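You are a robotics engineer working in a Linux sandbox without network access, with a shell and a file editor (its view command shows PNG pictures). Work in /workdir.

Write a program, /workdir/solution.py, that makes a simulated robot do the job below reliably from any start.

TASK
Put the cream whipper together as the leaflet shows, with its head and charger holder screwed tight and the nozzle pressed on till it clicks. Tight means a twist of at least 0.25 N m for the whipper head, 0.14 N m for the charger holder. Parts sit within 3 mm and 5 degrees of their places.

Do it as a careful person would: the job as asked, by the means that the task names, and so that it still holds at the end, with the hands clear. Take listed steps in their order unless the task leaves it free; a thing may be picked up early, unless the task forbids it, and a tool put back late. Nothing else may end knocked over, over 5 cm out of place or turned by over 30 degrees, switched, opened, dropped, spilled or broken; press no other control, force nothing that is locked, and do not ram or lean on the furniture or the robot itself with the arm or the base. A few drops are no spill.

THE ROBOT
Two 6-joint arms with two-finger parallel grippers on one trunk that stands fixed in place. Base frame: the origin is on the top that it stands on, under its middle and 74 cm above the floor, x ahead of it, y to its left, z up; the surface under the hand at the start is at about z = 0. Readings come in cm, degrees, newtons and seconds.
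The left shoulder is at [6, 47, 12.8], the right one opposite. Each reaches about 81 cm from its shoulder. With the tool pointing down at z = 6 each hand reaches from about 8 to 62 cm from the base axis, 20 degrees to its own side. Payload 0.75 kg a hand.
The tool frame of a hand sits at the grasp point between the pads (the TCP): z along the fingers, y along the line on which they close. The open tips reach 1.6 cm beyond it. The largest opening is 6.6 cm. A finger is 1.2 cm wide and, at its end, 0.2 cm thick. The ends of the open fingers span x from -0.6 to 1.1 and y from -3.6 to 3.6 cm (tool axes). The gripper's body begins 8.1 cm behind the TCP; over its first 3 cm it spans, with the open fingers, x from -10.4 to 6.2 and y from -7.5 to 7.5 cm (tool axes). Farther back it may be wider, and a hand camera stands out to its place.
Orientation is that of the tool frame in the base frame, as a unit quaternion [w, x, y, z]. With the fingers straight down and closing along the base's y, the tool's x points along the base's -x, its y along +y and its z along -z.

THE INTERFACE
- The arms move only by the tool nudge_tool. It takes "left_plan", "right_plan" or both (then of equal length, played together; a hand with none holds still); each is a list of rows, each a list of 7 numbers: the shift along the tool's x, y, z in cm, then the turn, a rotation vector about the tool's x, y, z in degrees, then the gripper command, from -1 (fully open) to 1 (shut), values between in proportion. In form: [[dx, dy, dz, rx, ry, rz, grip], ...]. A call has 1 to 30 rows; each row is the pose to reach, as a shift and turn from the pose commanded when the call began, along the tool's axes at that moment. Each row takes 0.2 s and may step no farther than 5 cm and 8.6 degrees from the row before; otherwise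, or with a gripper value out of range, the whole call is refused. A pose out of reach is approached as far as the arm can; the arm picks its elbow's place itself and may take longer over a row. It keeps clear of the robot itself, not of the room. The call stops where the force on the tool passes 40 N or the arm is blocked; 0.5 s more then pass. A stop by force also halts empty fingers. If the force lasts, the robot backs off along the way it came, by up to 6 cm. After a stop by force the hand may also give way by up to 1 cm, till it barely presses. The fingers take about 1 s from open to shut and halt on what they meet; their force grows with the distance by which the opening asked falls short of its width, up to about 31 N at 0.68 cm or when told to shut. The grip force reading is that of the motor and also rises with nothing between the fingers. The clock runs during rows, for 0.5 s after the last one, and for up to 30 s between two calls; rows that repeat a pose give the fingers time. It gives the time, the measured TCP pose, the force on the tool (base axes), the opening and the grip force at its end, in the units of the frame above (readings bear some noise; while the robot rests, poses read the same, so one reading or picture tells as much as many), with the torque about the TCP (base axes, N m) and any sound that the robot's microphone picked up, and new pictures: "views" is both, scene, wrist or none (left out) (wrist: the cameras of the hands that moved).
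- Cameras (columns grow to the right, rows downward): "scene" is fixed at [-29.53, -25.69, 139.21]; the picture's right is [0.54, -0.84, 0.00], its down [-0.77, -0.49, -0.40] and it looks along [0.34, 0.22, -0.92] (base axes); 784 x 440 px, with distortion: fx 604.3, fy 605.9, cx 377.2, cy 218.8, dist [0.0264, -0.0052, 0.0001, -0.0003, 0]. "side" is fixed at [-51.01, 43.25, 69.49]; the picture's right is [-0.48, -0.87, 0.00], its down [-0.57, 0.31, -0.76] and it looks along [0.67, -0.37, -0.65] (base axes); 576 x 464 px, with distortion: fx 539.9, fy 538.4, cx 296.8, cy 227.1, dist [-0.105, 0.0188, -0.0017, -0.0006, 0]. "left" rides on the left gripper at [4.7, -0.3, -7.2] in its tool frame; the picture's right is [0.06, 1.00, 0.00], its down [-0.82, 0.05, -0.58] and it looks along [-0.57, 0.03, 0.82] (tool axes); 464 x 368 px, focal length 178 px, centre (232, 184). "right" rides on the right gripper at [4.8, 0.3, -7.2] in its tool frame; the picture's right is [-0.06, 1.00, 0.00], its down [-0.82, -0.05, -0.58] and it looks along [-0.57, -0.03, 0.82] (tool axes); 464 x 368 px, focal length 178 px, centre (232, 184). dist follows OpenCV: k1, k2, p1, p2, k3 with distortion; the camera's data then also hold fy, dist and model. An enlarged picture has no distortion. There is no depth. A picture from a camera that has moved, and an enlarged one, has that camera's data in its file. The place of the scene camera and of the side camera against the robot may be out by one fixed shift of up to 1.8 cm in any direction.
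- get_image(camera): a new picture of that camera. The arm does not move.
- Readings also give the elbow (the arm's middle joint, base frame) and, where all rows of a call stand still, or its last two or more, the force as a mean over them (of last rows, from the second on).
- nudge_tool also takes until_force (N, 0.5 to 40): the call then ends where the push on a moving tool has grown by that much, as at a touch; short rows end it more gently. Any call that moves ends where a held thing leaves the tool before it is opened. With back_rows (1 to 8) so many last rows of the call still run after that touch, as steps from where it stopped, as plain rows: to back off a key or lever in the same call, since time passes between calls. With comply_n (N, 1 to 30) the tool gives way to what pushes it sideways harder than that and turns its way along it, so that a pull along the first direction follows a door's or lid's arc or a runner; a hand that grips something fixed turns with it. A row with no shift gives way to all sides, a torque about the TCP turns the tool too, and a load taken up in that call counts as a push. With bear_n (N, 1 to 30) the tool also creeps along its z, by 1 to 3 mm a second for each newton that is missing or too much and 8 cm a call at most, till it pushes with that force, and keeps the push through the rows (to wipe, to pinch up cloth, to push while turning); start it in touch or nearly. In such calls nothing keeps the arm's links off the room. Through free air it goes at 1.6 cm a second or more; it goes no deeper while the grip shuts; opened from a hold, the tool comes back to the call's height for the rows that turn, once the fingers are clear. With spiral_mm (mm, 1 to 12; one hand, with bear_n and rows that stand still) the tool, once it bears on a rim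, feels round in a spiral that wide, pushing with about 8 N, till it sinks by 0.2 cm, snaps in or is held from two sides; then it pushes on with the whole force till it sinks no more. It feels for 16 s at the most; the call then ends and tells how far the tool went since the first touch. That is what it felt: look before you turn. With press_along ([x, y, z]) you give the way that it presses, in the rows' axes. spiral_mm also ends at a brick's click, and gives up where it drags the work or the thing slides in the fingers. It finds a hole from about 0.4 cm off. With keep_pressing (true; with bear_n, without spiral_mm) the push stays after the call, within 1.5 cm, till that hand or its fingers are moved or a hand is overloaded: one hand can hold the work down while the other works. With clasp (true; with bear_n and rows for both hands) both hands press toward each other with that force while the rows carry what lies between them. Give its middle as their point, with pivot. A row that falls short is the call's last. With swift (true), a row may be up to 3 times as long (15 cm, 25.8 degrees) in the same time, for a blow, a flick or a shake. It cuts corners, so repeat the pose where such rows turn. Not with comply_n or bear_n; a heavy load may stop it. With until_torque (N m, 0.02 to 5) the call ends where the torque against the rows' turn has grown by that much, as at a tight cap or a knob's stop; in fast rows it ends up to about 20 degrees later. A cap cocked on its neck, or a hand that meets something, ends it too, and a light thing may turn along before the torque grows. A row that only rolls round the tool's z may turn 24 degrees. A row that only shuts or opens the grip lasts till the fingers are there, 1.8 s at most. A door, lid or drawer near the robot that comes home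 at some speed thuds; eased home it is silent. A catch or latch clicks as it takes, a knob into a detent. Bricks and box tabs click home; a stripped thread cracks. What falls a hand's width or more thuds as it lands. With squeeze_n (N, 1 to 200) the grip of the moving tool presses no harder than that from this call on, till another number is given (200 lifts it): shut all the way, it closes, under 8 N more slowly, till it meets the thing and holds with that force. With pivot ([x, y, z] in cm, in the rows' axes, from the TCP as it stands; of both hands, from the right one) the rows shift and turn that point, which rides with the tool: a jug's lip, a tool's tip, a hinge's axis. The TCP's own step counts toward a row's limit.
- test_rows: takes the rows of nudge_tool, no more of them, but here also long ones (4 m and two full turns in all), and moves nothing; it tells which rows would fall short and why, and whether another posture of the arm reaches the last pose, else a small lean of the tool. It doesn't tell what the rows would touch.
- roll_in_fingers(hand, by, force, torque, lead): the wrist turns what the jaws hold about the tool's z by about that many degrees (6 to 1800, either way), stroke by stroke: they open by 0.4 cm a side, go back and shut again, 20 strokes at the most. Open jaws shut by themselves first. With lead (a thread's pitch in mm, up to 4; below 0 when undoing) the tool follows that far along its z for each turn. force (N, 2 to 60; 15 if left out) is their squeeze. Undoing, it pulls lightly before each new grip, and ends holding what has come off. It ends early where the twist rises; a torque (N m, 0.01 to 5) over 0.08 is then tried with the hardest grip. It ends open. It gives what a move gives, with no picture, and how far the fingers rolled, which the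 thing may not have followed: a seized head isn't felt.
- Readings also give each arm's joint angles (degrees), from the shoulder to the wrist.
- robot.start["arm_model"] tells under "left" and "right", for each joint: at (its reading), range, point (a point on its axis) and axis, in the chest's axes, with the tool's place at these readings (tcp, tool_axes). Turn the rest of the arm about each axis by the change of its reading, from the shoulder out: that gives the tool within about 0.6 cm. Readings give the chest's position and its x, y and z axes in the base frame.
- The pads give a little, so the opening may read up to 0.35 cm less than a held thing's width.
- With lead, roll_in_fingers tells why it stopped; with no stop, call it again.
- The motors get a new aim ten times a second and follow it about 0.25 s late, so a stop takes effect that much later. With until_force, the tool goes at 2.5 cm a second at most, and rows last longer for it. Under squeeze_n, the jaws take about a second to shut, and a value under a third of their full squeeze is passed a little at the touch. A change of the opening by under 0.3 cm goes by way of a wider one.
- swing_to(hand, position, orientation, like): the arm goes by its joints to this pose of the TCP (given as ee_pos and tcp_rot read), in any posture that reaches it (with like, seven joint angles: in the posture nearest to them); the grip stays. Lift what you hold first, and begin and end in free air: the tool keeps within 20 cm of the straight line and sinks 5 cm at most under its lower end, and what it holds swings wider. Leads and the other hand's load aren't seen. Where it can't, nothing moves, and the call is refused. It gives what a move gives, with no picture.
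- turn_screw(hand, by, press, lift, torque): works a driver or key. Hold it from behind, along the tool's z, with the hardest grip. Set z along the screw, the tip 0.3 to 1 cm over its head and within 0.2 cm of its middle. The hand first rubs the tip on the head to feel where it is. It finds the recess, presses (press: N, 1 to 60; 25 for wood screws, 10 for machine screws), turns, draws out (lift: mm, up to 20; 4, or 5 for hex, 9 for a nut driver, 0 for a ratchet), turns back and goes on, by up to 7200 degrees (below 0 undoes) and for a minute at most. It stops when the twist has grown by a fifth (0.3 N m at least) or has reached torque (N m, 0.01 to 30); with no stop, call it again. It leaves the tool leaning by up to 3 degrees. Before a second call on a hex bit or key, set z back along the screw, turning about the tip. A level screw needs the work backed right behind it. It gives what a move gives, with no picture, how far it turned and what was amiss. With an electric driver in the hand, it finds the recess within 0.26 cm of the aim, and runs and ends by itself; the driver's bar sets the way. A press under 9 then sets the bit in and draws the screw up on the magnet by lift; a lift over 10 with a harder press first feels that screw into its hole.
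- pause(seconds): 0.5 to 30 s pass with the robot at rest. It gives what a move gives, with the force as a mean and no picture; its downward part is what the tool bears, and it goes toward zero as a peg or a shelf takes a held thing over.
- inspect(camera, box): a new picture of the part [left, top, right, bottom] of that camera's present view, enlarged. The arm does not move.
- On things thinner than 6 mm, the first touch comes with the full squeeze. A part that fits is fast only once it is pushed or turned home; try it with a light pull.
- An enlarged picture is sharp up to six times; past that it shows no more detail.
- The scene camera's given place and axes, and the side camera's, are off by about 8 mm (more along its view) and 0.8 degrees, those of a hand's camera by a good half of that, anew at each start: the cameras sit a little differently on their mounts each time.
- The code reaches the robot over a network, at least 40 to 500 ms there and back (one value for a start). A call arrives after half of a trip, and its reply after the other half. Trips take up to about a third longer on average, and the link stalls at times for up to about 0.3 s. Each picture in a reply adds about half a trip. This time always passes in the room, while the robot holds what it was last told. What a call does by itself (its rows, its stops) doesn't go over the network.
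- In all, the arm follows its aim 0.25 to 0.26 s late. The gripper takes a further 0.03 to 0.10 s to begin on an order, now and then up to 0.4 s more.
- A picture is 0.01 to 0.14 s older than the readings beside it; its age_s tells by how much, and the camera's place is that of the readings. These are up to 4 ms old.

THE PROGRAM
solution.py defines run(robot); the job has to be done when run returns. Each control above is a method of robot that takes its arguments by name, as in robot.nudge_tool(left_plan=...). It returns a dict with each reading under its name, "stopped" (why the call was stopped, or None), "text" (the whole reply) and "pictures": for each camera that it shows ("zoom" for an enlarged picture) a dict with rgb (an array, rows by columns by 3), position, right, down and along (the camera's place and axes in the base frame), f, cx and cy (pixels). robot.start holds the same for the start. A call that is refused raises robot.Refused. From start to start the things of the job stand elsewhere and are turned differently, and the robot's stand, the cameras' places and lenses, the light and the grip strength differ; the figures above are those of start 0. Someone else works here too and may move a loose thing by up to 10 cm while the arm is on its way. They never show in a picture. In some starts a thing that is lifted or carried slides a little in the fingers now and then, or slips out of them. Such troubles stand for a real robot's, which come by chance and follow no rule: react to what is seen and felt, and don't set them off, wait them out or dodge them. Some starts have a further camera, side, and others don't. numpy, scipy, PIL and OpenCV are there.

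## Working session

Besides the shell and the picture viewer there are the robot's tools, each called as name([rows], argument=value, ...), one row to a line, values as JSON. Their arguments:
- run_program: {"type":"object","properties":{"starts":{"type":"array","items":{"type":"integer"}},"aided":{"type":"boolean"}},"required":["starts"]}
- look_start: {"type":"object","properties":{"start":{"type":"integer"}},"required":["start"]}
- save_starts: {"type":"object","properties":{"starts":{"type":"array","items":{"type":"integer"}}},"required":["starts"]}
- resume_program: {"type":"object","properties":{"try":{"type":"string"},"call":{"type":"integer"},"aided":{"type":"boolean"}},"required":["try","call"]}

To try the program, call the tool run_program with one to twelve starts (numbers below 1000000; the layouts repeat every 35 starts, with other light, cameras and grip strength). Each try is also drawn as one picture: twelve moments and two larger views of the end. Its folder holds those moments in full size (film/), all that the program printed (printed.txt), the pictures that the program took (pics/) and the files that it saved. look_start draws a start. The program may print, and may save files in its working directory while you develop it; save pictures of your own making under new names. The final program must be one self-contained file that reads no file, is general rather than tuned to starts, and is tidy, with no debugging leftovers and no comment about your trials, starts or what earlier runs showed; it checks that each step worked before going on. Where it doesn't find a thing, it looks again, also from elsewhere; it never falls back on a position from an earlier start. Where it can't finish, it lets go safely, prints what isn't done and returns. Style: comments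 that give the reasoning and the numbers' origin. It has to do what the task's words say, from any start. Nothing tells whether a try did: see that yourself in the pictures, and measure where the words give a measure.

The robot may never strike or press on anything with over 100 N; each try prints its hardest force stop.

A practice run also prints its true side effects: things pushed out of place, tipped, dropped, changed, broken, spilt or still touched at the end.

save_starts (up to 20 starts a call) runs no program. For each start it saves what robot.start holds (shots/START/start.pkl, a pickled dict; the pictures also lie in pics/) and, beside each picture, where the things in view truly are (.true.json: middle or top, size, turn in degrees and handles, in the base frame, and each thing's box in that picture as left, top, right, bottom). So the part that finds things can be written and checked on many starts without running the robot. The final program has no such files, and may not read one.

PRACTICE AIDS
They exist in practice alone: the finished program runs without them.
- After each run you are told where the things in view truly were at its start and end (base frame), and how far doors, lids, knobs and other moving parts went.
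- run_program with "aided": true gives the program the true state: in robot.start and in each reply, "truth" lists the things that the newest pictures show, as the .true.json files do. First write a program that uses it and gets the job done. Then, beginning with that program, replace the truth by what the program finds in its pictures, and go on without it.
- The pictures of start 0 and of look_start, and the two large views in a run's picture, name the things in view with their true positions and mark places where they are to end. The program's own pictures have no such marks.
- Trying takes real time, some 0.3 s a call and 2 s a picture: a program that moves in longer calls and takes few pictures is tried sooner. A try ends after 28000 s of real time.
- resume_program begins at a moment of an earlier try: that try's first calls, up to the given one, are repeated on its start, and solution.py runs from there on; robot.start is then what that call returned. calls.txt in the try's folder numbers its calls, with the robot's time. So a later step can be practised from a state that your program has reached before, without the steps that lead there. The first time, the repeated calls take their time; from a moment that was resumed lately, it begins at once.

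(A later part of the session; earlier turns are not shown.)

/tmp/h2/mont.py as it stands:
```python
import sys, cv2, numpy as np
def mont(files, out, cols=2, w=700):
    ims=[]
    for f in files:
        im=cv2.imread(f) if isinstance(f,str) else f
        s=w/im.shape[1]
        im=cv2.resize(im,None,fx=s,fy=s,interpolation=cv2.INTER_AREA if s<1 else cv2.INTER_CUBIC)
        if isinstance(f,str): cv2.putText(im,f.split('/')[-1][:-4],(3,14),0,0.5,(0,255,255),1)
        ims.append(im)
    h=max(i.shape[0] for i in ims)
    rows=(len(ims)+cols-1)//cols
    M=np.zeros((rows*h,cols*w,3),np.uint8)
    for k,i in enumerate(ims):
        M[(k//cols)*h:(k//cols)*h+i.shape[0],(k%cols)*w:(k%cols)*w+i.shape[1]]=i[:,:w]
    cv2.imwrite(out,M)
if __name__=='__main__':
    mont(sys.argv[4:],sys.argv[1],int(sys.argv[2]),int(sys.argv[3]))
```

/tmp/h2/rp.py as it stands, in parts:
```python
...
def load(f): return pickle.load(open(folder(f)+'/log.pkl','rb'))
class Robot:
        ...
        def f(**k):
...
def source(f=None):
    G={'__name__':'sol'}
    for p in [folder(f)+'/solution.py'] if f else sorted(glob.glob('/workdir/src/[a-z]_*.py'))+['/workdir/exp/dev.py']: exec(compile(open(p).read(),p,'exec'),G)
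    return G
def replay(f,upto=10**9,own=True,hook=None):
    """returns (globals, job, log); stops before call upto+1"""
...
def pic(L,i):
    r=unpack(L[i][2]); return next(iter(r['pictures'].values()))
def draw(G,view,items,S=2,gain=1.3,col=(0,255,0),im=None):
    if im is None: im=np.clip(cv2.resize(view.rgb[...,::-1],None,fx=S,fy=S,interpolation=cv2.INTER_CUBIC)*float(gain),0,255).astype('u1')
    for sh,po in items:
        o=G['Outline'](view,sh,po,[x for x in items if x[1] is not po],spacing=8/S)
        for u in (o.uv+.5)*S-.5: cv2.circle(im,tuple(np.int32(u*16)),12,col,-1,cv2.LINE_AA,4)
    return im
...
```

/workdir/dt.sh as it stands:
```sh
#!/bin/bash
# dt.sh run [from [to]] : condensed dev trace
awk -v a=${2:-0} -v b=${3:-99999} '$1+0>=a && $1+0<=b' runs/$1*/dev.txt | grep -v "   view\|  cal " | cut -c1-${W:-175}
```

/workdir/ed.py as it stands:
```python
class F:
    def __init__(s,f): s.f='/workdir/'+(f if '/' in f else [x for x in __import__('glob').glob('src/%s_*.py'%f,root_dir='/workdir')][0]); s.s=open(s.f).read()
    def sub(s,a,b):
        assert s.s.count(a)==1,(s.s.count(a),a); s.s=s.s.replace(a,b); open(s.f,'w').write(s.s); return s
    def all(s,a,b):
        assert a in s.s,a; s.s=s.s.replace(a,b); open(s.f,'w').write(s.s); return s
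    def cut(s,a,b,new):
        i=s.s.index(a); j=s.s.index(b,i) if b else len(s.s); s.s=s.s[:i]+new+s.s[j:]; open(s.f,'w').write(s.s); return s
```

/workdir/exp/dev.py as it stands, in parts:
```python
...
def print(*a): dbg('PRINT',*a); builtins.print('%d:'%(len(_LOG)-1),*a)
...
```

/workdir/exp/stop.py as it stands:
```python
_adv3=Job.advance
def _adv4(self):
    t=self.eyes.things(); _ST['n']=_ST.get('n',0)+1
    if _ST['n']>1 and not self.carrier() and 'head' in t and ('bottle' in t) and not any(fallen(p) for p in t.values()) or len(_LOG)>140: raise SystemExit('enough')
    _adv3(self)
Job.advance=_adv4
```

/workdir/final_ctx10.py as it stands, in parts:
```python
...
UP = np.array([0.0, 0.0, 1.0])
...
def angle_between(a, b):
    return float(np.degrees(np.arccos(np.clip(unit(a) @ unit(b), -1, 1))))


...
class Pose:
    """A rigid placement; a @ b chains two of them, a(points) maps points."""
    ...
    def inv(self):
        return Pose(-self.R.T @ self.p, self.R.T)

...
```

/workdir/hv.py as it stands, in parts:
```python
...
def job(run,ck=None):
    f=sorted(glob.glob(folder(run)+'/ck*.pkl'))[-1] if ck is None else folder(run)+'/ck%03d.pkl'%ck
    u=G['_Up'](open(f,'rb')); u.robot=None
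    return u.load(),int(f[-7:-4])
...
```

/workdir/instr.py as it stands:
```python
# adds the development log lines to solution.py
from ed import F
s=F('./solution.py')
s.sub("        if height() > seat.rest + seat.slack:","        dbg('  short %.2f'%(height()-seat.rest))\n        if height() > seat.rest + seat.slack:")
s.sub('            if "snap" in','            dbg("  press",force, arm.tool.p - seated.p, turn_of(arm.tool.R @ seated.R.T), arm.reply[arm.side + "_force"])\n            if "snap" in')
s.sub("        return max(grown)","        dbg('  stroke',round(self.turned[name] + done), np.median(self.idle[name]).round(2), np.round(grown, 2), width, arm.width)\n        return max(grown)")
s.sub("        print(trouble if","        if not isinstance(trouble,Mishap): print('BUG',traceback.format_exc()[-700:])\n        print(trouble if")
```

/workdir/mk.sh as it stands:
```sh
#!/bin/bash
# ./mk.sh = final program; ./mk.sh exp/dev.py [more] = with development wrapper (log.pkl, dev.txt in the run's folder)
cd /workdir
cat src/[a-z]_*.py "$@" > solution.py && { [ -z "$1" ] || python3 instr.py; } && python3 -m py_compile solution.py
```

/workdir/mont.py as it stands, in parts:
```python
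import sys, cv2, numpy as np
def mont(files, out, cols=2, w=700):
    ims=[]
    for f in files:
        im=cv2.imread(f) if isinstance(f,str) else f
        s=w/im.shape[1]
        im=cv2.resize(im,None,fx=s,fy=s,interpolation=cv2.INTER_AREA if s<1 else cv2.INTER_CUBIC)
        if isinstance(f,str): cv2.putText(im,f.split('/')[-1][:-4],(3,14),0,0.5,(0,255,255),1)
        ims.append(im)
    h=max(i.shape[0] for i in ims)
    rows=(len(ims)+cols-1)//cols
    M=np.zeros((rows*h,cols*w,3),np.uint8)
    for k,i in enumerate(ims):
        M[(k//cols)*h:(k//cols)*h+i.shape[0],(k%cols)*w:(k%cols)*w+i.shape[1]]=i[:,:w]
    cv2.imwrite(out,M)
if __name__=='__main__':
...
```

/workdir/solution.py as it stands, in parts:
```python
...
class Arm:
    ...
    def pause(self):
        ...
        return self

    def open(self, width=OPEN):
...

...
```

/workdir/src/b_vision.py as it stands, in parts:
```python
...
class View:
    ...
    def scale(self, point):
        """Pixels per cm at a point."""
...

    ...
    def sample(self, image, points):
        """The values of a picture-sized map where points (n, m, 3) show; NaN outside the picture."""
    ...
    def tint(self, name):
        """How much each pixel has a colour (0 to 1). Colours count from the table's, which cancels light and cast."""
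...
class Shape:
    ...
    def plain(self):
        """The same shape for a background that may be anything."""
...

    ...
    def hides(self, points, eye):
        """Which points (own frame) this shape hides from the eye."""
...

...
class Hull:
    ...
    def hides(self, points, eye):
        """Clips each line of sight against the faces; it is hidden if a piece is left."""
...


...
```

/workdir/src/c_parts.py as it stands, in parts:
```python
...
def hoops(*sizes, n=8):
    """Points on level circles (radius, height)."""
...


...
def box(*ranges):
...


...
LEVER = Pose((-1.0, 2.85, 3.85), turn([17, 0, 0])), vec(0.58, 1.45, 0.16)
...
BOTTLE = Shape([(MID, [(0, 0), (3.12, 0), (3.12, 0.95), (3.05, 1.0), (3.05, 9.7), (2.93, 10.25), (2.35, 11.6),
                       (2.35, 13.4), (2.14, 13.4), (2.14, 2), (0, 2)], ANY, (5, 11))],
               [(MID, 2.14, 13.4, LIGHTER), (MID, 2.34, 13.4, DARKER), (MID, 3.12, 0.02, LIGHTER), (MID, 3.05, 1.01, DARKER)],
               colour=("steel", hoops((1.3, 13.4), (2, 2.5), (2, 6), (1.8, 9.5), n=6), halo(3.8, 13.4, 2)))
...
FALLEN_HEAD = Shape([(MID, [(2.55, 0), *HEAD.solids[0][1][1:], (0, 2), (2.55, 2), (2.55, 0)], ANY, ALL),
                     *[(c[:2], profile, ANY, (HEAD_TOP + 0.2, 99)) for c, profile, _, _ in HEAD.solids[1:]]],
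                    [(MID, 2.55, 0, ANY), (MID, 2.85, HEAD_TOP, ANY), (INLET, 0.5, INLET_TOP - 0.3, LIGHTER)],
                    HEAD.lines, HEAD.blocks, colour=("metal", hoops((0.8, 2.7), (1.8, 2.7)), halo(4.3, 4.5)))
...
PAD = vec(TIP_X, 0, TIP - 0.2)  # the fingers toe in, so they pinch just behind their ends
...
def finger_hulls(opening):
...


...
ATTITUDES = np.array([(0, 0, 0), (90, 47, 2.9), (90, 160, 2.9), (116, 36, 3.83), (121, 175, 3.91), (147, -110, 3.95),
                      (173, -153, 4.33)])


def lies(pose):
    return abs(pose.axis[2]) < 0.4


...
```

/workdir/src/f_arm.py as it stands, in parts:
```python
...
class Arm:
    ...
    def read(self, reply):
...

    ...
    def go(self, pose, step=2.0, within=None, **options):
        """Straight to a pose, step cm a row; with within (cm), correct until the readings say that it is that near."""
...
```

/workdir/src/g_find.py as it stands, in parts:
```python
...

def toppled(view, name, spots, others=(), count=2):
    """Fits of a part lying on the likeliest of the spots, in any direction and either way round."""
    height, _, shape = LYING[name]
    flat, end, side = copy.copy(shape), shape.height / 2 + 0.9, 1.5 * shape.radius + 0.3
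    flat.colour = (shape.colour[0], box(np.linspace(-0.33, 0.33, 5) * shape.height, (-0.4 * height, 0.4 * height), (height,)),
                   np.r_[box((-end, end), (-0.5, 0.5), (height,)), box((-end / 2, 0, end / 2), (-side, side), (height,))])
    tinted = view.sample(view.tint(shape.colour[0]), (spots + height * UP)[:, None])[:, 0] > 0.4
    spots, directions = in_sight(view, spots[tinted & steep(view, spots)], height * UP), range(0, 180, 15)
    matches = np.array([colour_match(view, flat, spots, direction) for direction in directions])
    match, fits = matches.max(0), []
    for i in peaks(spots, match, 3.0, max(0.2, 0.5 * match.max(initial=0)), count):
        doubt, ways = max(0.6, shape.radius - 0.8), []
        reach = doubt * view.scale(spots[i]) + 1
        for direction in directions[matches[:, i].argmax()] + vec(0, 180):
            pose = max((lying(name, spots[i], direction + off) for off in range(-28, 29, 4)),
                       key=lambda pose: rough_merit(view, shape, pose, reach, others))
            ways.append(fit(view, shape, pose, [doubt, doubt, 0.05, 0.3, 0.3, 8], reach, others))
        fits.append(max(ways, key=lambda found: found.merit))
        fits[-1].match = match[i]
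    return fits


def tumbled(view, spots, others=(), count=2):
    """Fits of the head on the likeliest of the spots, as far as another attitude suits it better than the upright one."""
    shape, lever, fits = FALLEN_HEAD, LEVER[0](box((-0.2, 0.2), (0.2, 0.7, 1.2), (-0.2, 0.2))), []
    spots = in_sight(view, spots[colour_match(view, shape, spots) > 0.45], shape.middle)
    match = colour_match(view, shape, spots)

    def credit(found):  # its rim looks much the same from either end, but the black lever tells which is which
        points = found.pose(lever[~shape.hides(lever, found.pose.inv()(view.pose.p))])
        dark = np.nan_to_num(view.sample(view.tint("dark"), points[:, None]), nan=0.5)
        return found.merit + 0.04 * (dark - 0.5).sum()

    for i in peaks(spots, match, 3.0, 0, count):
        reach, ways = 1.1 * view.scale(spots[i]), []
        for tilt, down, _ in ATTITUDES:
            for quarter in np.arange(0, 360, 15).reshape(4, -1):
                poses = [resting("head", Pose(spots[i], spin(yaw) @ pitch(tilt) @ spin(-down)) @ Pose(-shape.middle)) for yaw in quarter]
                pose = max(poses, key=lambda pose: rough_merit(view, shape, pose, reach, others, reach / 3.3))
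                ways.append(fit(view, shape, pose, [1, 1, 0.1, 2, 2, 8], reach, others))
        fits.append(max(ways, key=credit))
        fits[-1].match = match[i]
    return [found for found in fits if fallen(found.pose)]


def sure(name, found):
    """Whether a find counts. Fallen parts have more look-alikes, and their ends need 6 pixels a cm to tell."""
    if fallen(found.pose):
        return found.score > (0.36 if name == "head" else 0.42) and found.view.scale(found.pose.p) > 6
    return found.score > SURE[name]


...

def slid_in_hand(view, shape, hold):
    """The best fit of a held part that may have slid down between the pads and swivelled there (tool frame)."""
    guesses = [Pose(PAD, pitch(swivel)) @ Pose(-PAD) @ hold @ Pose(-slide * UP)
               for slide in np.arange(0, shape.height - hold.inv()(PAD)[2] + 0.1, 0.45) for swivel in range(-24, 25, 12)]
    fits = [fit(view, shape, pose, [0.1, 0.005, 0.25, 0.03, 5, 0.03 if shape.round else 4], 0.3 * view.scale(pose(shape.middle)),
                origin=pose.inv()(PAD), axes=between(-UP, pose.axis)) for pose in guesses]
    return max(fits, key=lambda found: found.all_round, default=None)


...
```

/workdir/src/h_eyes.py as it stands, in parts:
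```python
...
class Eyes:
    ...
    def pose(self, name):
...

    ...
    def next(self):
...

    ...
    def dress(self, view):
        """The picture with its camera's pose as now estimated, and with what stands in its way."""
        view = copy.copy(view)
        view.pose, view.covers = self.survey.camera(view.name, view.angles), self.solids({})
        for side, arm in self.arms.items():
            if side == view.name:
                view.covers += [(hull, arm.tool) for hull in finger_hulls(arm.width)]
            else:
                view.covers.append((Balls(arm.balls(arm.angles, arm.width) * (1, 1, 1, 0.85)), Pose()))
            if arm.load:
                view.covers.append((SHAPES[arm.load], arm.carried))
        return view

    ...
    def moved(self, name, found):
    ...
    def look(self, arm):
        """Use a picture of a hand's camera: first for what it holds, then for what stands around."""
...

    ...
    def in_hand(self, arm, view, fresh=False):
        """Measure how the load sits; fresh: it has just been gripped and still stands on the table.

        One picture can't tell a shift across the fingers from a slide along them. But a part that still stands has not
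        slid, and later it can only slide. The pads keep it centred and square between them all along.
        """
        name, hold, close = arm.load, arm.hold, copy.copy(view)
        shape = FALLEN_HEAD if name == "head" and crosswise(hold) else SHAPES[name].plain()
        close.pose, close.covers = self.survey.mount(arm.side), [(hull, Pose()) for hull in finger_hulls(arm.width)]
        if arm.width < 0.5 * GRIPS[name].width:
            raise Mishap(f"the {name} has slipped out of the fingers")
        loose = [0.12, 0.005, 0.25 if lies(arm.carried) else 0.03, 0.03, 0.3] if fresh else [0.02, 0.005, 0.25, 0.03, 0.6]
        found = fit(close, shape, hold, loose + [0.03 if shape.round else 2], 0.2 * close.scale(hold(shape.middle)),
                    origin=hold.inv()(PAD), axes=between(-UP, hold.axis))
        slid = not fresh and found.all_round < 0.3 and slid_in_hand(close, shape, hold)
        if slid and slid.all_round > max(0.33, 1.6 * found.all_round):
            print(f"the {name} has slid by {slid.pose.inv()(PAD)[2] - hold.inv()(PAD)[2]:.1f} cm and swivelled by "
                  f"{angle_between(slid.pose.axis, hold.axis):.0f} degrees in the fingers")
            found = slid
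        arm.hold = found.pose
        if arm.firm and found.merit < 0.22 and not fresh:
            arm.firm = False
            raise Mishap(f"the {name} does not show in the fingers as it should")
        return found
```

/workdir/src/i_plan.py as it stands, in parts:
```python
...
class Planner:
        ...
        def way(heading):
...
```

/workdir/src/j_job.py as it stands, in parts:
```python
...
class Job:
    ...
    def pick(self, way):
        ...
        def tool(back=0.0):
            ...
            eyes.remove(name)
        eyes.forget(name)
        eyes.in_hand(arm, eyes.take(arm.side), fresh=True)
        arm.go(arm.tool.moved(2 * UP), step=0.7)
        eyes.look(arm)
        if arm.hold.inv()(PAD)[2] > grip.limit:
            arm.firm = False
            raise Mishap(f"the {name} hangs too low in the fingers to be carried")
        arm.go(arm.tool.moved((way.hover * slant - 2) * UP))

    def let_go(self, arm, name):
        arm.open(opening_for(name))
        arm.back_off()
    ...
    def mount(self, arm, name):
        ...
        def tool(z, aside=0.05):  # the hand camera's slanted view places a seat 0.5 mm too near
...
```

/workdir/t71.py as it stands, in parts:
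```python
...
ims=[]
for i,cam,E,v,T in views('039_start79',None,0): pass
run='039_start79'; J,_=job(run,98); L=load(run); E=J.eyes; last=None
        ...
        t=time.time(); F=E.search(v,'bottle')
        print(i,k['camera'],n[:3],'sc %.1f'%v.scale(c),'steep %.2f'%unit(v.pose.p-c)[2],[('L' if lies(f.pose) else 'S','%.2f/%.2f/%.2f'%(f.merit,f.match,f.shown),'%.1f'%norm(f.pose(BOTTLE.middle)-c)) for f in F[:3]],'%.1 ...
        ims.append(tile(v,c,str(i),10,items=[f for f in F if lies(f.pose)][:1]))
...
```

View /workdir/v/m.png

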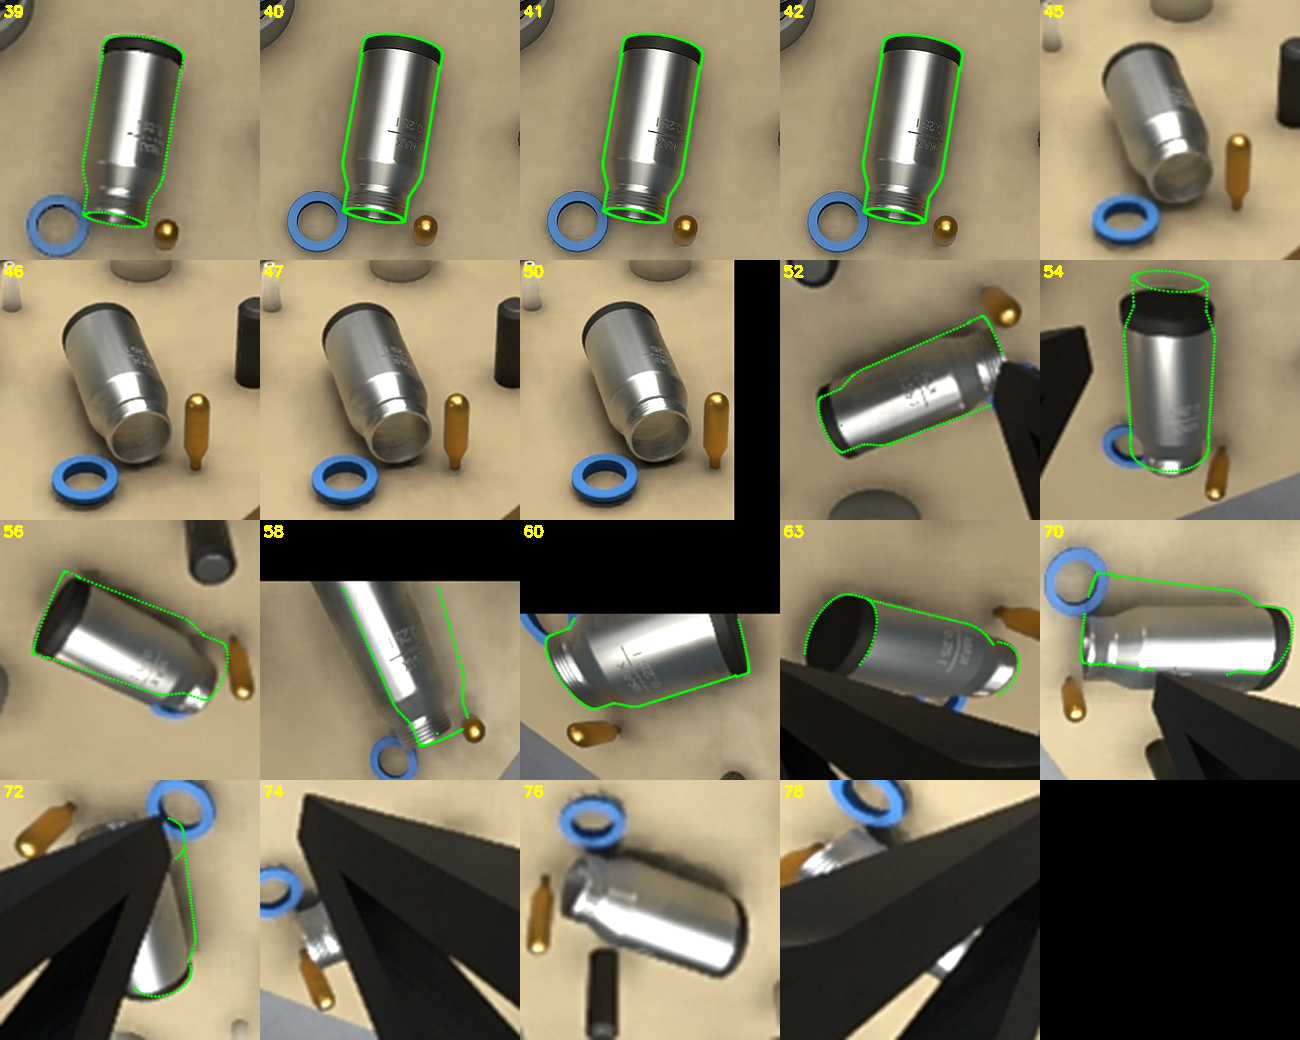

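```bash
cd /workdir; python3 - <<'E'
from ed import F
F('c').sub('''                      (173, -153, 4.33)])
''','''                      (173, -153, 4.33)])
# Points on the bottle's base and on the head's lever, which are black.
BLACK = dict(bottle=hoops((3.15, 0.5), n=16), head=LEVER[0](box((-0.2, 0.2), (0.2, 0.7, 1.2), (-0.2, 0.2))))
''')
g=F('g')
g.sub('''def toppled(view''','''def credit(name, found):
    """A fit's merit, raised or lowered by what should be black in it. That tells apart two ends that look much the same."""
    if name not in BLACK:
        return found.merit
    view, points = found.view, BLACK[name]
    points = found.pose(points[~found.shape.hides(points, found.pose.inv()(view.pose.p))])
    return found.merit + 0.04 * np.nansum(view.sample(view.tint("dark"), points[:, None]) - 0.5)


def toppled(view''')
g.sub('''fits.append(max(ways, key=lambda found: found.merit))''','''fits.append(max(ways, key=lambda found: credit(name, found)))''')
g.sub('''    shape, lever, fits = FALLEN_HEAD, LEVER[0](box((-0.2, 0.2), (0.2, 0.7, 1.2), (-0.2, 0.2))), []
''','''    shape, fits = FALLEN_HEAD, []
''')
g.sub('''
    def credit(found):  # its rim looks much the same from either end, but the black lever tells which is which
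        points = found.pose(lever[~shape.hides(lever, found.pose.inv()(view.pose.p))])
        dark = np.nan_to_num(view.sample(view.tint("dark"), points[:, None]), nan=0.5)
        return found.merit + 0.04 * (dark - 0.5).sum()

''','')
g.sub('fits.append(max(ways, key=credit))','fits.append(max(ways, key=lambda found: credit("head", found)))')
g.sub('''Fallen parts have more look-alikes, and their ends need 6 pixels a cm to tell."""''','''Fallen parts have more look-alikes, and the small ones need 6 pixels a cm to tell."""''')
g.sub('''and found.view.scale(found.pose.p) > 6''','''and (name == "bottle" or found.view.scale(found.pose.p) > 6)''')
g.sub('''def slid_in_hand(view, shape, hold):
    """The best fit of a held part that may have slid down between the pads and swivelled there (tool frame)."""
''','''def slid_in_hand(view, shape, hold, most):
    """The best fit of a held part that may have slid down between the pads and swivelled by up to most degrees."""
''')
g.sub('range(-24, 25, 12)]','range(-most, most + 1, 12)]')
h=F('h')
h.sub('''slid_in_hand(close, shape, hold)''','''slid_in_hand(close, shape, hold, 72 if name == "bottle" else 24)''')
j=F('j')
j.sub('''        arm.go(arm.tool.moved((way.hover * slant - 2) * UP))
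''','''        arm.go(arm.tool.moved((way.hover * slant - 2) * UP))
        if lies(planned) and name == "bottle":  # its weight has swung it down
            eyes.look(arm)
''')
E
./mk.sh; python3 t71.py | cut -c1-110; cat > t72.py <<'E'
from rp import *
import time
for upto in (21,25):
    G,J,L=replay('039_start79',upto,True); a=J.arms['right']; E=J.eyes
    S=source(); v=E.view('right',pic(L,upto)); import copy
    c=copy.copy(v); c.pose,c.covers=E.survey.mount('right'),[(h,G['Pose']()) for h in G['finger_hulls'](a.width)]
    t=time.time(); f=S['slid_in_hand'](c,S['BOTTLE'].plain(),a.hold,72)
    print(upto,'%.2f/%.2f'%(f.merit,f.all_round),f.pose.axis,a.hold.axis,'tilt',G['angle_between']((a.tool@f.pose).axis,G['UP']),f.pose.inv()(G['PAD']),time.time()-t)
E
sed -n 30,36p rp.py >/dev/null; python3 t72.py
```

```text
dict_keys(['gasket', 'block', 'charger', 'holder', 'head', 'nozzle']) dict_keys(['bottle'])
39 scene get sc 5.5 steep 0.97 [('L', '0.60/0.84/0.99', '0.2'), ('L', '0.60/0.72/0.99', '0.2'), ('S', '0.07/0.
40 scene ins sc 14.0 steep 0.97 [('L', '0.39/0.86/1.00', '0.2'), ('L', '0.26/0.76/0.99', '0.2'), ('S', '0.08/0
41 scene ins sc 14.0 steep 0.97 [('L', '0.39/0.87/1.00', '0.2'), ('L', '0.26/0.76/1.00', '0.2'), ('S', '0.07/0
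42 scene ins sc 13.6 steep 0.97 [('L', '0.38/0.87/1.00', '0.2'), ('L', '0.26/0.77/0.99', '0.2'), ('S', '0.07/0
45 side get sc 5.8 steep 0.60 [('L', '0.46/0.45/0.47', '35.9'), ('L', '0.17/0.47/0.61', '32.8'), ('S', '0.11/0
46 side ins sc 9.0 steep 0.60 [('L', '0.41/0.45/0.51', '35.9'), ('L', '0.33/0.45/0.65', '33.7'), ('S', '0.06/0
47 side ins sc 9.3 steep 0.60 [('L', '0.40/0.45/0.52', '35.4'), ('L', '0.34/0.45/0.63', '33.6'), ('S', '0.07/0
50 side ins sc 13.1 steep 0.60 [('S', '0.07/0.44/0.99', '15.0'), ('S', '0.08/0.38/0.99', '14.7'), ('S', '0.05/
52 left get sc 5.9 steep 0.90 [('L', '0.52/0.76/0.85', '0.2'), ('L', '0.25/0.92/0.81', '0.7'), ('S', '0.13/0.4
54 left get sc 5.7 steep 0.85 [('L', '0.19/0.79/1.00', '1.5'), ('L', '0.15/0.80/1.00', '1.7'), ('S', '0.09/0.5
56 left get sc 4.7 steep 0.72 [('L', '0.34/0.63/1.00', '1.0'), ('L', '0.20/0.80/1.00', '1.8'), ('S', '0.11/0.5
58 left get sc 8.3 steep 0.99 [('L', '0.37/0.69/0.57', '1.6'), ('L', '0.15/0.76/0.78', '2.8'), ('S', '0.10/0.6
60 left get sc 8.6 steep 0.93 [('L', '0.43/0.76/0.63', '0.2'), ('L', '0.11/0.78/0.75', '1.2'), ('S', '0.08/0.4
63 left get sc 6.1 steep 0.74 [('L', '0.57/0.62/0.58', '0.3'), ('L', '0.08/0.61/0.43', '5.6'), ('S', '0.03/0.4
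70 right get sc 6.3 steep 0.88 [('L', '0.27/0.73/0.85', '1.7'), ('L', '0.22/0.63/0.79', '1.9'), ('S', '0.08/0.
72 right get sc 5.0 steep 0.72 [('L', '0.42/0.51/0.47', '1.4'), ('L', '0.22/0.49/0.84', '22.6'), ('S', '0.08/0
74 right get sc 5.1 steep 0.69 [('L', '0.27/0.35/0.76', '28.3'), ('S', '0.08/0.56/0.99', '20.1'), ('S', '0.06/
76 right get sc 3.9 steep 0.56 [('L', '0.24/0.42/0.76', '43.7'), ('L', '0.18/0.40/0.65', '34.6'), ('S', '0.09/
78 right get sc 4.8 steep 0.59 [('L', '0.23/0.49/0.44', '18.7'), ('S', '0.17/0.29/0.68', '53.3'), ('S', '0.12/Traceback (most recent call last):
  File "/workdir/t72.py", line 4, in <module>
    G,J,L=replay('039_start79',upto,True); a=J.arms['right']; E=J.eyes
          ~~~~~~^^^^^^^^^^^^^^^^^^^^^^^^^
  File "/workdir/rp.py", line 35, in replay
    try: G['_run'](G['_Spy'](Robot(L,upto,hook and (lambda i:hook(G,box[0],L,i)))))
         ~~~~~~~~~^^^^^^^^^^^^^^^^^^^^^^^^^^^^^^^^^^^^^^^^^^^^^^^^^^^^^^^^^^^^^^^^^
  File "/workdir/runs/039_start79/solution.py", line 2442, in run
    job, mishaps = Job(robot), 0
                   ~~~^^^^^^^
  File "/workdir/rp.py", line 33, in i2
    def i2(self,*a): box.append(self); init(self,*a)
                                       ~~~~^^^^^^^^^
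  File "/workdir/runs/039_start79/solution.py", line 2485, in _ji2
    def _ji2(self,*a): _J[:]=[self]; _ji(self,*a)
                                     ~~~^^^^^^^^^
  File "/workdir/runs/039_start79/solution.py", line 1965, in __init__
    self.eyes = Eyes(robot, survey, self.arms)
                ~~~~^^^^^^^^^^^^^^^^^^^^^^^^^^
  File "/workdir/runs/039_start79/solution.py", line 1329, in __init__
    survey.add_camera(side, arm.reading.inv() @ View(pictures[side]).given)
                                                     ~~~~~~~~^^^^^^
KeyError: 'left'
```

```bash
cd /workdir; cat > t72.py <<'E'
from hv import *
import copy
run='039_start79'; L=load(run); J,_=job(run,85); E=J.eyes; a=J.arms['right']; print(a.load,a.hold.axis)
for i in (21,25):
    a.read(next(L[j][2] for j in range(i,0,-1) if 'time' in L[j][2]))
    v=E.view('right',pic(L,i))
    c=copy.copy(v); c.pose,c.covers=E.survey.mount('right'),[(h,Pose()) for h in finger_hulls(a.width)]
    t=time.time(); f=slid_in_hand(c,BOTTLE.plain(),a.hold,72)
    print(i,'%.2f/%.2f'%(f.merit,f.all_round),f.pose.axis,'tilt',angle_between((a.tool@f.pose).axis,UP),f.pose.inv()(PAD),time.time()-t)
    cv2.imwrite(f'v/b{i}.png',draw(G,c,[(BOTTLE,f.pose)]))
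mont([cv2.imread(f'v/b{i}.png') for i in (21,25)],'v/m.png',2,600)
E
python3 t72.py
```

```text
bottle [ 0.7  -0.   -0.71]
21 0.44/0.45 [ 0.05 -0.   -1.  ] tilt 39.95116752802388 [-0.08  0.   12.67] 2.244673013687134
25 0.39/0.39 [ 0.12 -0.   -0.99] tilt 37.68627504130337 [-0.28  0.   12.44] 1.991642951965332
```

View /workdir/v/m.png

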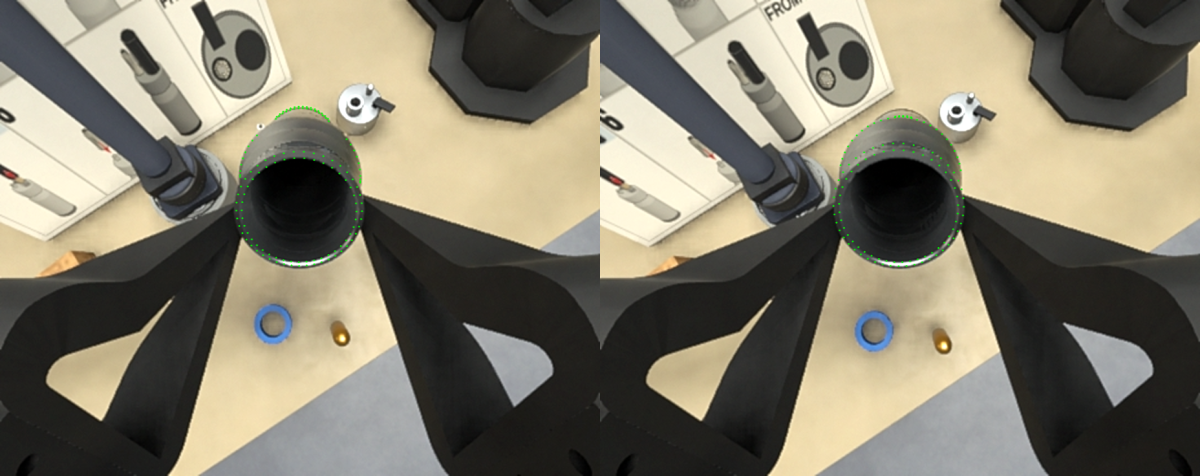

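```bash
cd /workdir; cat > mck.py <<'E'
# mck.py run:call ... : several checkpoints in one dev build, chosen by the arm's joint angles
import sys,glob,base64,pickle
out='_CKS=[\n'
for a in sys.argv[1:]:
    run,c=a.split(':'); d=sorted(glob.glob(f'runs/{run}*'))[0]; L=pickle.load(open(d+'/log.pkl','rb'))
    t=next(L[j][2]['time'] for j in range(min(int(c),len(L)-1),-1,-1) if 'time' in L[j][2])
    out+='(%f,%s,%r),\n'%(t,c,base64.b64encode(open(d+'/ck%03d.pkl'%int(c),'rb').read()).decode()); print(a,t)
out+=''']
_run2=run
def run(robot):
    global _CK
    t=robot.start['time'] if 'time' in robot.start else robot.pause(seconds=.5)['time']
    _,_ST['base'],_CK=min(_CKS,key=lambda c:abs(c[0]-t)); _run2(robot)
'''
open('exp/ck.py','w').write(out)
E
python3 mck.py 036_start79:62 036_start74:80 036_start89:88; sed -i 's/>140/>150/' exp/stop.py; ./mk.sh exp/dev.py exp/ck.py exp/stop.py; ls -la solution.py
```

```text
036_start79:62 140.9
036_start74:80 206.5
036_start89:88 186.3
-rw-r--r-- 1 agent agent 821009 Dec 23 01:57 solution.py
```

resume_program(try="036_start79", call=62, aided=true)

```text
start 79: the program ran to its end; ended at 206 s after 31 calls; force stops 0; side effects: none; picture: runs/040_start79/film.png
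truly, at the start (base frame, cm): whipper bottle middle [10.6, -11.9, 6.7], turned -111.0 degrees; whipper gasket middle [19.7, -0.5, 0.6], turned -106.0 degrees; gas charger middle [24.1, 6.1, 3.3], turned 127.0 degrees; whipper head middle [8.2, 20.7, 2.2], turned -77.0 degrees; charger holder middle [20.4, 17.5, 3.6], turned -70.0 degrees; whipper nozzle middle [-1.6, 11.5, 2.2], turned -71.0 degrees; charger block middle [1.0, -20.0, 1.6], turned 96.0 degrees
truly, at the end (base frame, cm): whipper bottle middle [14.1, -15.7, 6.7], turned -48.0 degrees; whipper gasket middle [19.7, -0.5, 0.6], turned -106.0 degrees; gas charger middle [24.1, 6.1, 3.3], turned 127.0 degrees; whipper head middle [2.6, 24.4, 2.2], turned -73.0 degrees; charger holder middle [20.4, 17.5, 3.6], turned -70.0 degrees; whipper nozzle middle [-1.6, 11.5, 2.2], turned -71.0 degrees; charger block middle [1.0, -20.0, 1.6], turned 96.0 degrees; leaflet middle [-16.9, -1.5, 13.3], turned 92.0 degrees
1: the bottle has fallen over
20: the bottle has slid by 0.0 cm and swivelled by 53 degrees in the fingers
20: the bottle can't be put down there
31: Traceback (most recent call last):
  File "solution.py", line 2552, in run
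    try: _run(_Spy(robot))
         ~~~~^^^^^^^^^^^^^
  File "solution.py", line 2453, in run
    if not attempt(job.advance):
           ~~~~~~~^^^^^^^^^^^^^
  File "solution.py", line 2440, in attempt
    action(*arguments)
    ~~~~~~^^^^^^^^^^^^
  File "solution.py", line 2571, in _adv4
    if _ST['n']>1 and not self.carrier() and 'head' in t and ('bottle' in t) and not any(fallen(p) for p in t.values()) or len(_LOG)>150: raise SystemExit('enough')
                                                                                                                                          ^^^^^^^^^^^^^^^^^^^^^^^^^^
SystemExit: enough

cpu 27 calls 32 time 206
```

resume_program(try="036_start74", call=80, aided=true)

```text
start 74: the program ran to its end; ended at 726 s after 166 calls; force stops 0; side effects: none; picture: runs/041_start74/film.png
truly, at the start (base frame, cm): whipper bottle middle [19.4, 0.8, 6.7], turned 87.0 degrees; whipper gasket middle [11.2, -10.8, 0.6], turned 159.0 degrees; gas charger middle [14.0, 7.8, 3.3], turned 143.0 degrees; whipper head middle [2.4, 15.1, 2.2], turned -118.0 degrees; charger holder middle [18.5, 31.1, 3.6], turned -49.0 degrees; whipper nozzle middle [20.9, 12.8, 2.2], turned 57.0 degrees
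truly, at the end (base frame, cm): whipper bottle middle [26.1, 7.6, 6.7], turned 131.0 degrees; whipper gasket middle [26.1, 7.6, 13.4], turned -172.0 degrees; gas charger middle [14.0, 7.8, 3.3], turned 143.0 degrees; whipper head middle [7.5, 10.0, 2.5], turned 158.0 degrees; charger holder middle [18.5, 31.1, 3.6], turned -49.0 degrees; whipper nozzle middle [20.9, 12.8, 2.2], turned 57.0 degrees; leaflet middle [-20.2, -0.4, 13.3], turned 96.0 degrees; charger block middle [6.0, -20.0, 1.6], turned 96.0 degrees
2: the bottle has fallen over
3: the head has fallen over
21: the bottle has slid by 0.0 cm and swivelled by 54 degrees in the fingers
21: the bottle can't be put down there
26: the bottle has slid by 0.1 cm and swivelled by 3 degrees in the fingers
63: the left arm builds the whipper at [26.  8.]
146: the head has fallen over
163: the left arm stopped (stopped in row 7 (left hand): the held thing left the tool; the commanded pose is now the measured one)
166: Traceback (most recent call last):
  File "solution.py", line 2552, in run
    try: _run(_Spy(robot))
         ~~~~^^^^^^^^^^^^^
  File "solution.py", line 2453, in run
    if not attempt(job.advance):
           ~~~~~~~^^^^^^^^^^^^^
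  File "solution.py", line 2440, in attempt
    action(*arguments)
    ~~~~~~^^^^^^^^^^^^
  File "solution.py", line 2571, in _adv4
    if _ST['n']>1 and not self.carrier() and 'head' in t and ('bottle' in t) and not any(fallen(p) for p in t.values()) or len(_LOG)>150: raise SystemExit('enough')
                                                                                                                                          ^^^^^^^^^^^^^^^^^^^^^^^^^^
SystemExit: enough

cpu 245 calls 167 time 726
```

resume_program(try="036_start89", call=88, aided=true)

```text
start 89: the program ran to its end; ended at 415 s after 102 calls; force stops 0; side effects: none; picture: runs/042_start89/film.png
truly, at the start (base frame, cm): whipper bottle middle [23.7, -16.1, 6.7], turned 8.0 degrees; whipper gasket middle [27.5, -25.3, 0.6], turned -169.0 degrees; gas charger middle [6.9, -15.5, 3.3], turned -106.0 degrees; whipper head middle [34.5, -13.8, 2.2], turned -51.0 degrees; charger holder middle [26.6, 2.3, 3.6], turned -175.0 degrees; whipper nozzle middle [3.0, 7.4, 2.2], turned 106.0 degrees; charger block middle [11.0, -30.0, 1.6], turned 96.0 degrees
truly, at the end (base frame, cm): whipper bottle middle [22.0, -13.6, 6.7], turned 49.0 degrees; whipper gasket middle [22.0, -13.6, 13.4], turned -169.0 degrees; gas charger middle [6.9, -15.5, 3.3], turned -106.0 degrees; whipper head middle [13.4, 1.5, 2.2], turned 110.0 degrees; charger holder middle [26.6, 2.3, 3.6], turned -175.0 degrees; whipper nozzle middle [3.0, 7.4, 2.2], turned 106.0 degrees; charger block middle [11.0, -30.0, 1.6], turned 96.0 degrees
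1: the bottle has fallen over
2: the head has fallen over
19: the bottle has slid by -0.1 cm and swivelled by 54 degrees in the fingers
27: the right arm builds the whipper at [ 22. -14.]
55: the gasket sits askew by 5 degrees
102: Traceback (most recent call last):
  File "solution.py", line 2552, in run
    try: _run(_Spy(robot))
         ~~~~^^^^^^^^^^^^^
  File "solution.py", line 2453, in run
    if not attempt(job.advance):
           ~~~~~~~^^^^^^^^^^^^^
  File "solution.py", line 2440, in attempt
    action(*arguments)
    ~~~~~~^^^^^^^^^^^^
  File "solution.py", line 2571, in _adv4
    if _ST['n']>1 and not self.carrier() and 'head' in t and ('bottle' in t) and not any(fallen(p) for p in t.values()) or len(_LOG)>150: raise SystemExit('enough')
                                                                                                                                          ^^^^^^^^^^^^^^^^^^^^^^^^^^
SystemExit: enough

cpu 94 calls 103 time 415
```

```bash
cd /workdir; ./dt.sh 041_start74 95 166; echo; ./dt.sh 042_start89 66 102
```

```text
101  460   short 0.36
104  464 >> settle left
106  467   sight gasket 0.88 [-0.11  0.17] fit-mark [ 0.07 -0.11 -0.19] tilt 0.2 true z [12.8, 13.9]
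106  467   lean 1.2 true 0
106  467 ADVANCE ('head', 'on')
106  467 >> pick head left lean 36 cost 5.4
111  482   sight head 0.67 [-0.38  1.31]y-2 TILT175 fit-mark [ 0.06 -0.02 -0.13] tilt 174.0 true z [-0.3, 4.6]
116  489   sight head 0.63 [-0.34  1.32]y-3 TILT175 fit-mark [ 0.02  0.   -0.07] tilt 174.0 true z [-0.3, 4.6]
122  499   hand head 0.51/0.51 pinch [ 0.37 -0.01  1.55] axis [-0.51 -0.    0.86] w 5.68 err [-0.25  0.05 -0.11] tilt 174.9/176
124  501   hand head 0.50/0.50 pinch [ 0.37 -0.01  1.54] axis [-0.51 -0.    0.86] w 5.68 err [-0.14  0.03 -0.08] tilt 175.0/176
125  504 >> put left [ 2. 12.  0.]
128  513   hand head 0.50/0.50 pinch [ 0.36 -0.01  1.66] axis [-0.51 -0.    0.86] w 5.68 err [ 0.09 -0.18  0.04] tilt 89.9/88
134  524   TRUE head at [ 2.8 12.6  3. ] moved [ 3.16 11.86  0.54] tilt 90
135  526 ADVANCE ('head', 'on')
135  526 >> seek head gasket
146  543 PRINT the head has fallen over
146  543 ADVANCE ('head', 'on')
146  543 >> pick head left lean 0 cost 3.1
151  702   sight head 0.48 [-0.44 -0.51]y7 TILT90 fit-mark [ 0.01 -0.   -0.04] tilt 92.7 true z [-0.5, 6.4]
155  708   sight head 0.49 [-0.5 -0.5]y6 TILT90 fit-mark [ 0.01 -0.01  0.04] tilt 92.5 true z [-0.5, 6.4]
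160  715   hand head 0.49/0.46 pinch [ 0.27 -0.01  1.38] axis [-1.    0.    0.04] w 5.65 err [-1.27  1.12 -0.3 ] tilt 92.4/90
162  718   hand head 0.52/0.49 pinch [ 0.27 -0.02  1.38] axis [-1.    0.    0.04] w 5.65 err [-1.28  1.06 -0.28] tilt 92.0/90
163  722 REPLY ['stopped in row 7 (left hand): the held thing left the tool; the commanded pose is now the measured one']
163  722   TRUE head in left moved [ 5.58 -1.6  15.33] tilt 148
163  722 PRINT the left arm stopped (stopped in row 7 (left hand): the held thing left the tool; the commanded pose is now the measured one)
163  722 >> regroup
166  726 PRINT Traceback (most recent call last):

 67  350   sight gasket 0.87 [ 0.07 -0.3 ] fit-mark [ 0.13  0.26 -0.37] tilt 0.5 true z [12.8, 13.9]
 67  350   lean 0.6 true 0
 67  350 ADVANCE ('head', 'on')
 67  350 >> pick head left lean 0 cost 3.0
 73  369   sight head 0.63 [-1.27 -0.34]y-3 TILT90 fit-mark [ 0.03 -0.04 -0.07] tilt 89.3 true z [-1.2, 6.6]
 76  372   sight head 0.55 [-1.21 -0.26]y-2 TILT90 fit-mark [ 0.03  0.08 -0.12] tilt 89.6 true z [-1.2, 6.6]
 86  382   hand head 0.54/0.49 pinch [0.16 0.   1.46] axis [-1.    0.   -0.01] w 5.71 err [ 0.5  -0.04 -0.09] tilt 89.3/90
 88  383   hand head 0.57/0.52 pinch [0.16 0.   1.46] axis [-1.    0.   -0.01] w 5.71 err [ 0.46 -0.08 -0.15] tilt 89.1/90
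 89  386 >> put left [14.  0.  0.]
 90  393   TRUE head in left moved [-0.15 -0.51 -0.11] tilt 33
 92  396   hand head 0.59/0.57 pinch [0.09 0.01 1.48] axis [-1.    0.   -0.04] w 5.71 err [ 0.22 -0.29  0.08] tilt 28.4/30
 96  403   TRUE head in left moved [ 0.07  0.08 -0.21] tilt 25
 98  405   TRUE head at [13.4  1.5  2.2] moved [14.11  2.27  0.96] tilt 0
 99  406 ADVANCE ('head', 'on')
 99  406 >> seek head gasket
102  415 PRINT Traceback (most recent call last):
```

View /workdir/runs/041_start74/film.png

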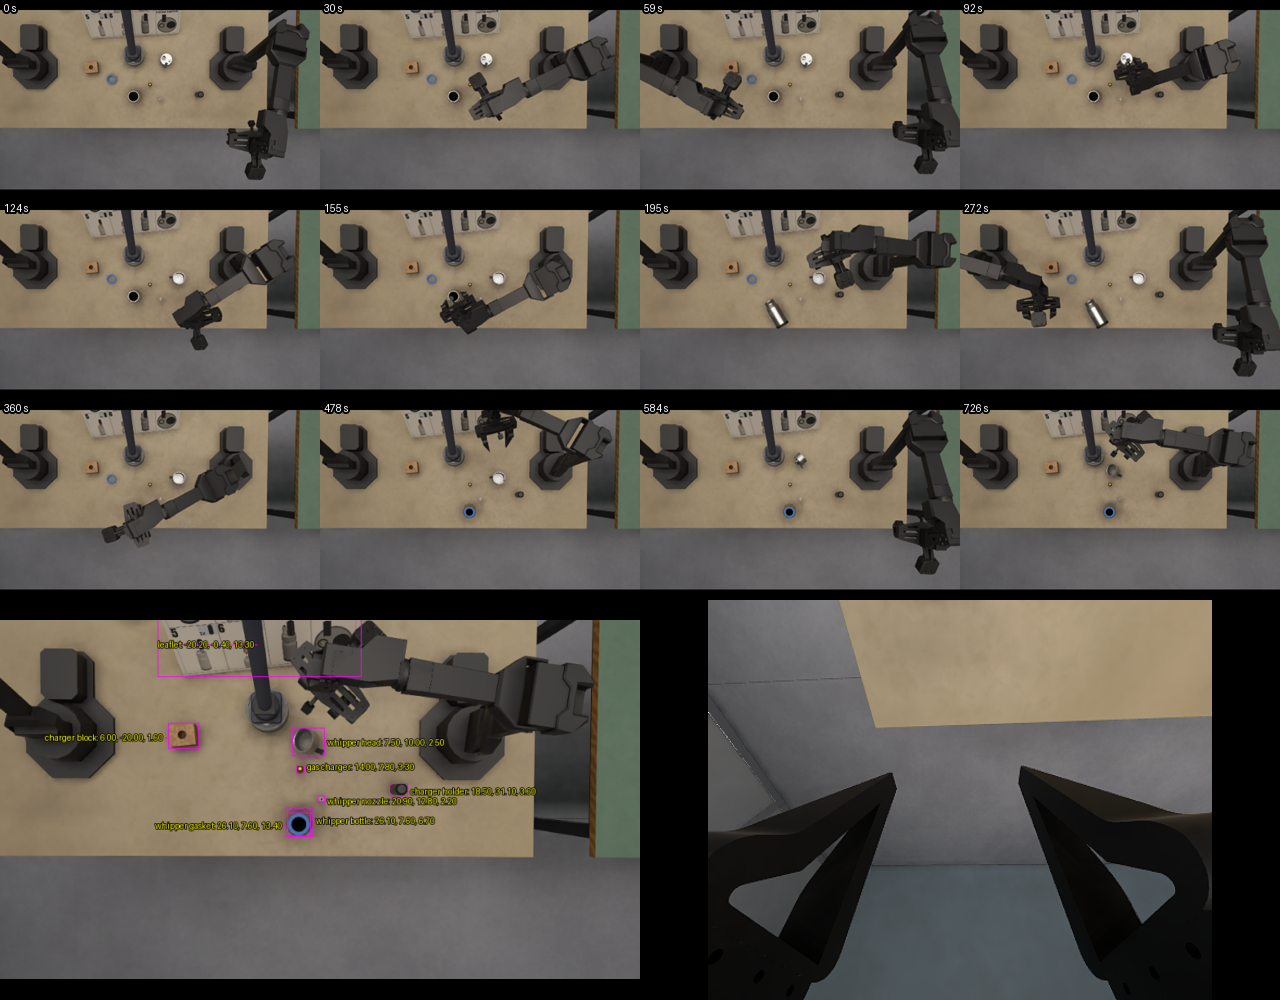

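```bash
cd /workdir; python3 rp.py 041_start74 146 151 155 160 162; python3 - <<'E'
import rp
L=rp.load('041_start74')
for i in range(156,165):
    n,k,r=L[i]
    if 'time' in r: print(i,n,r['left_ee_pos'],r['left_gripper_width'],r['left_finger_force'],r['left_force'],[ (t['centre'],t['tilt'],t['yaw']) for t in r.get('truth',[]) if 'head' in t['name']])
E
```

```text
156 nudge_tool [1.52, 12.09, 9.26] 6.59 0.1 [1.6, 6.2, -1.6] [([2.7, 12.6, 3.0], 90, 46.0)]
157 nudge_tool [1.43, 12.08, 4.67] 6.59 0.0 [-0.6, -2.1, 3.9] [([2.7, 12.6, 3.0], 90, 46.0)]
158 nudge_tool [1.44, 12.04, 4.44] 6.59 0.1 [0.5, 5.3, 0.9] [([2.7, 12.6, 3.0], 90, 46.0)]
159 nudge_tool [1.45, 12.0, 4.44] 5.65 28.0 [0.5, 4.2, 1.6] [([2.7, 12.5, 3.0], 90, 46.0)]
161 nudge_tool [1.44, 12.16, 6.13] 5.65 27.7 [0.3, 0.0, -7.4] [([2.7, 12.7, 4.7], 90, 48.0)]
163 nudge_tool [1.26, 12.27, 19.29] 0.03 21.8 [0.8, -2.4, 2.1] [([7.5, 10.0, 2.5], 148, 158.0)]
164 nudge_tool [1.28, 12.27, 19.28] 4.02 0.1 [-0.7, -1.6, 2.3] [([7.5, 10.0, 2.5], 148, 158.0)]
```

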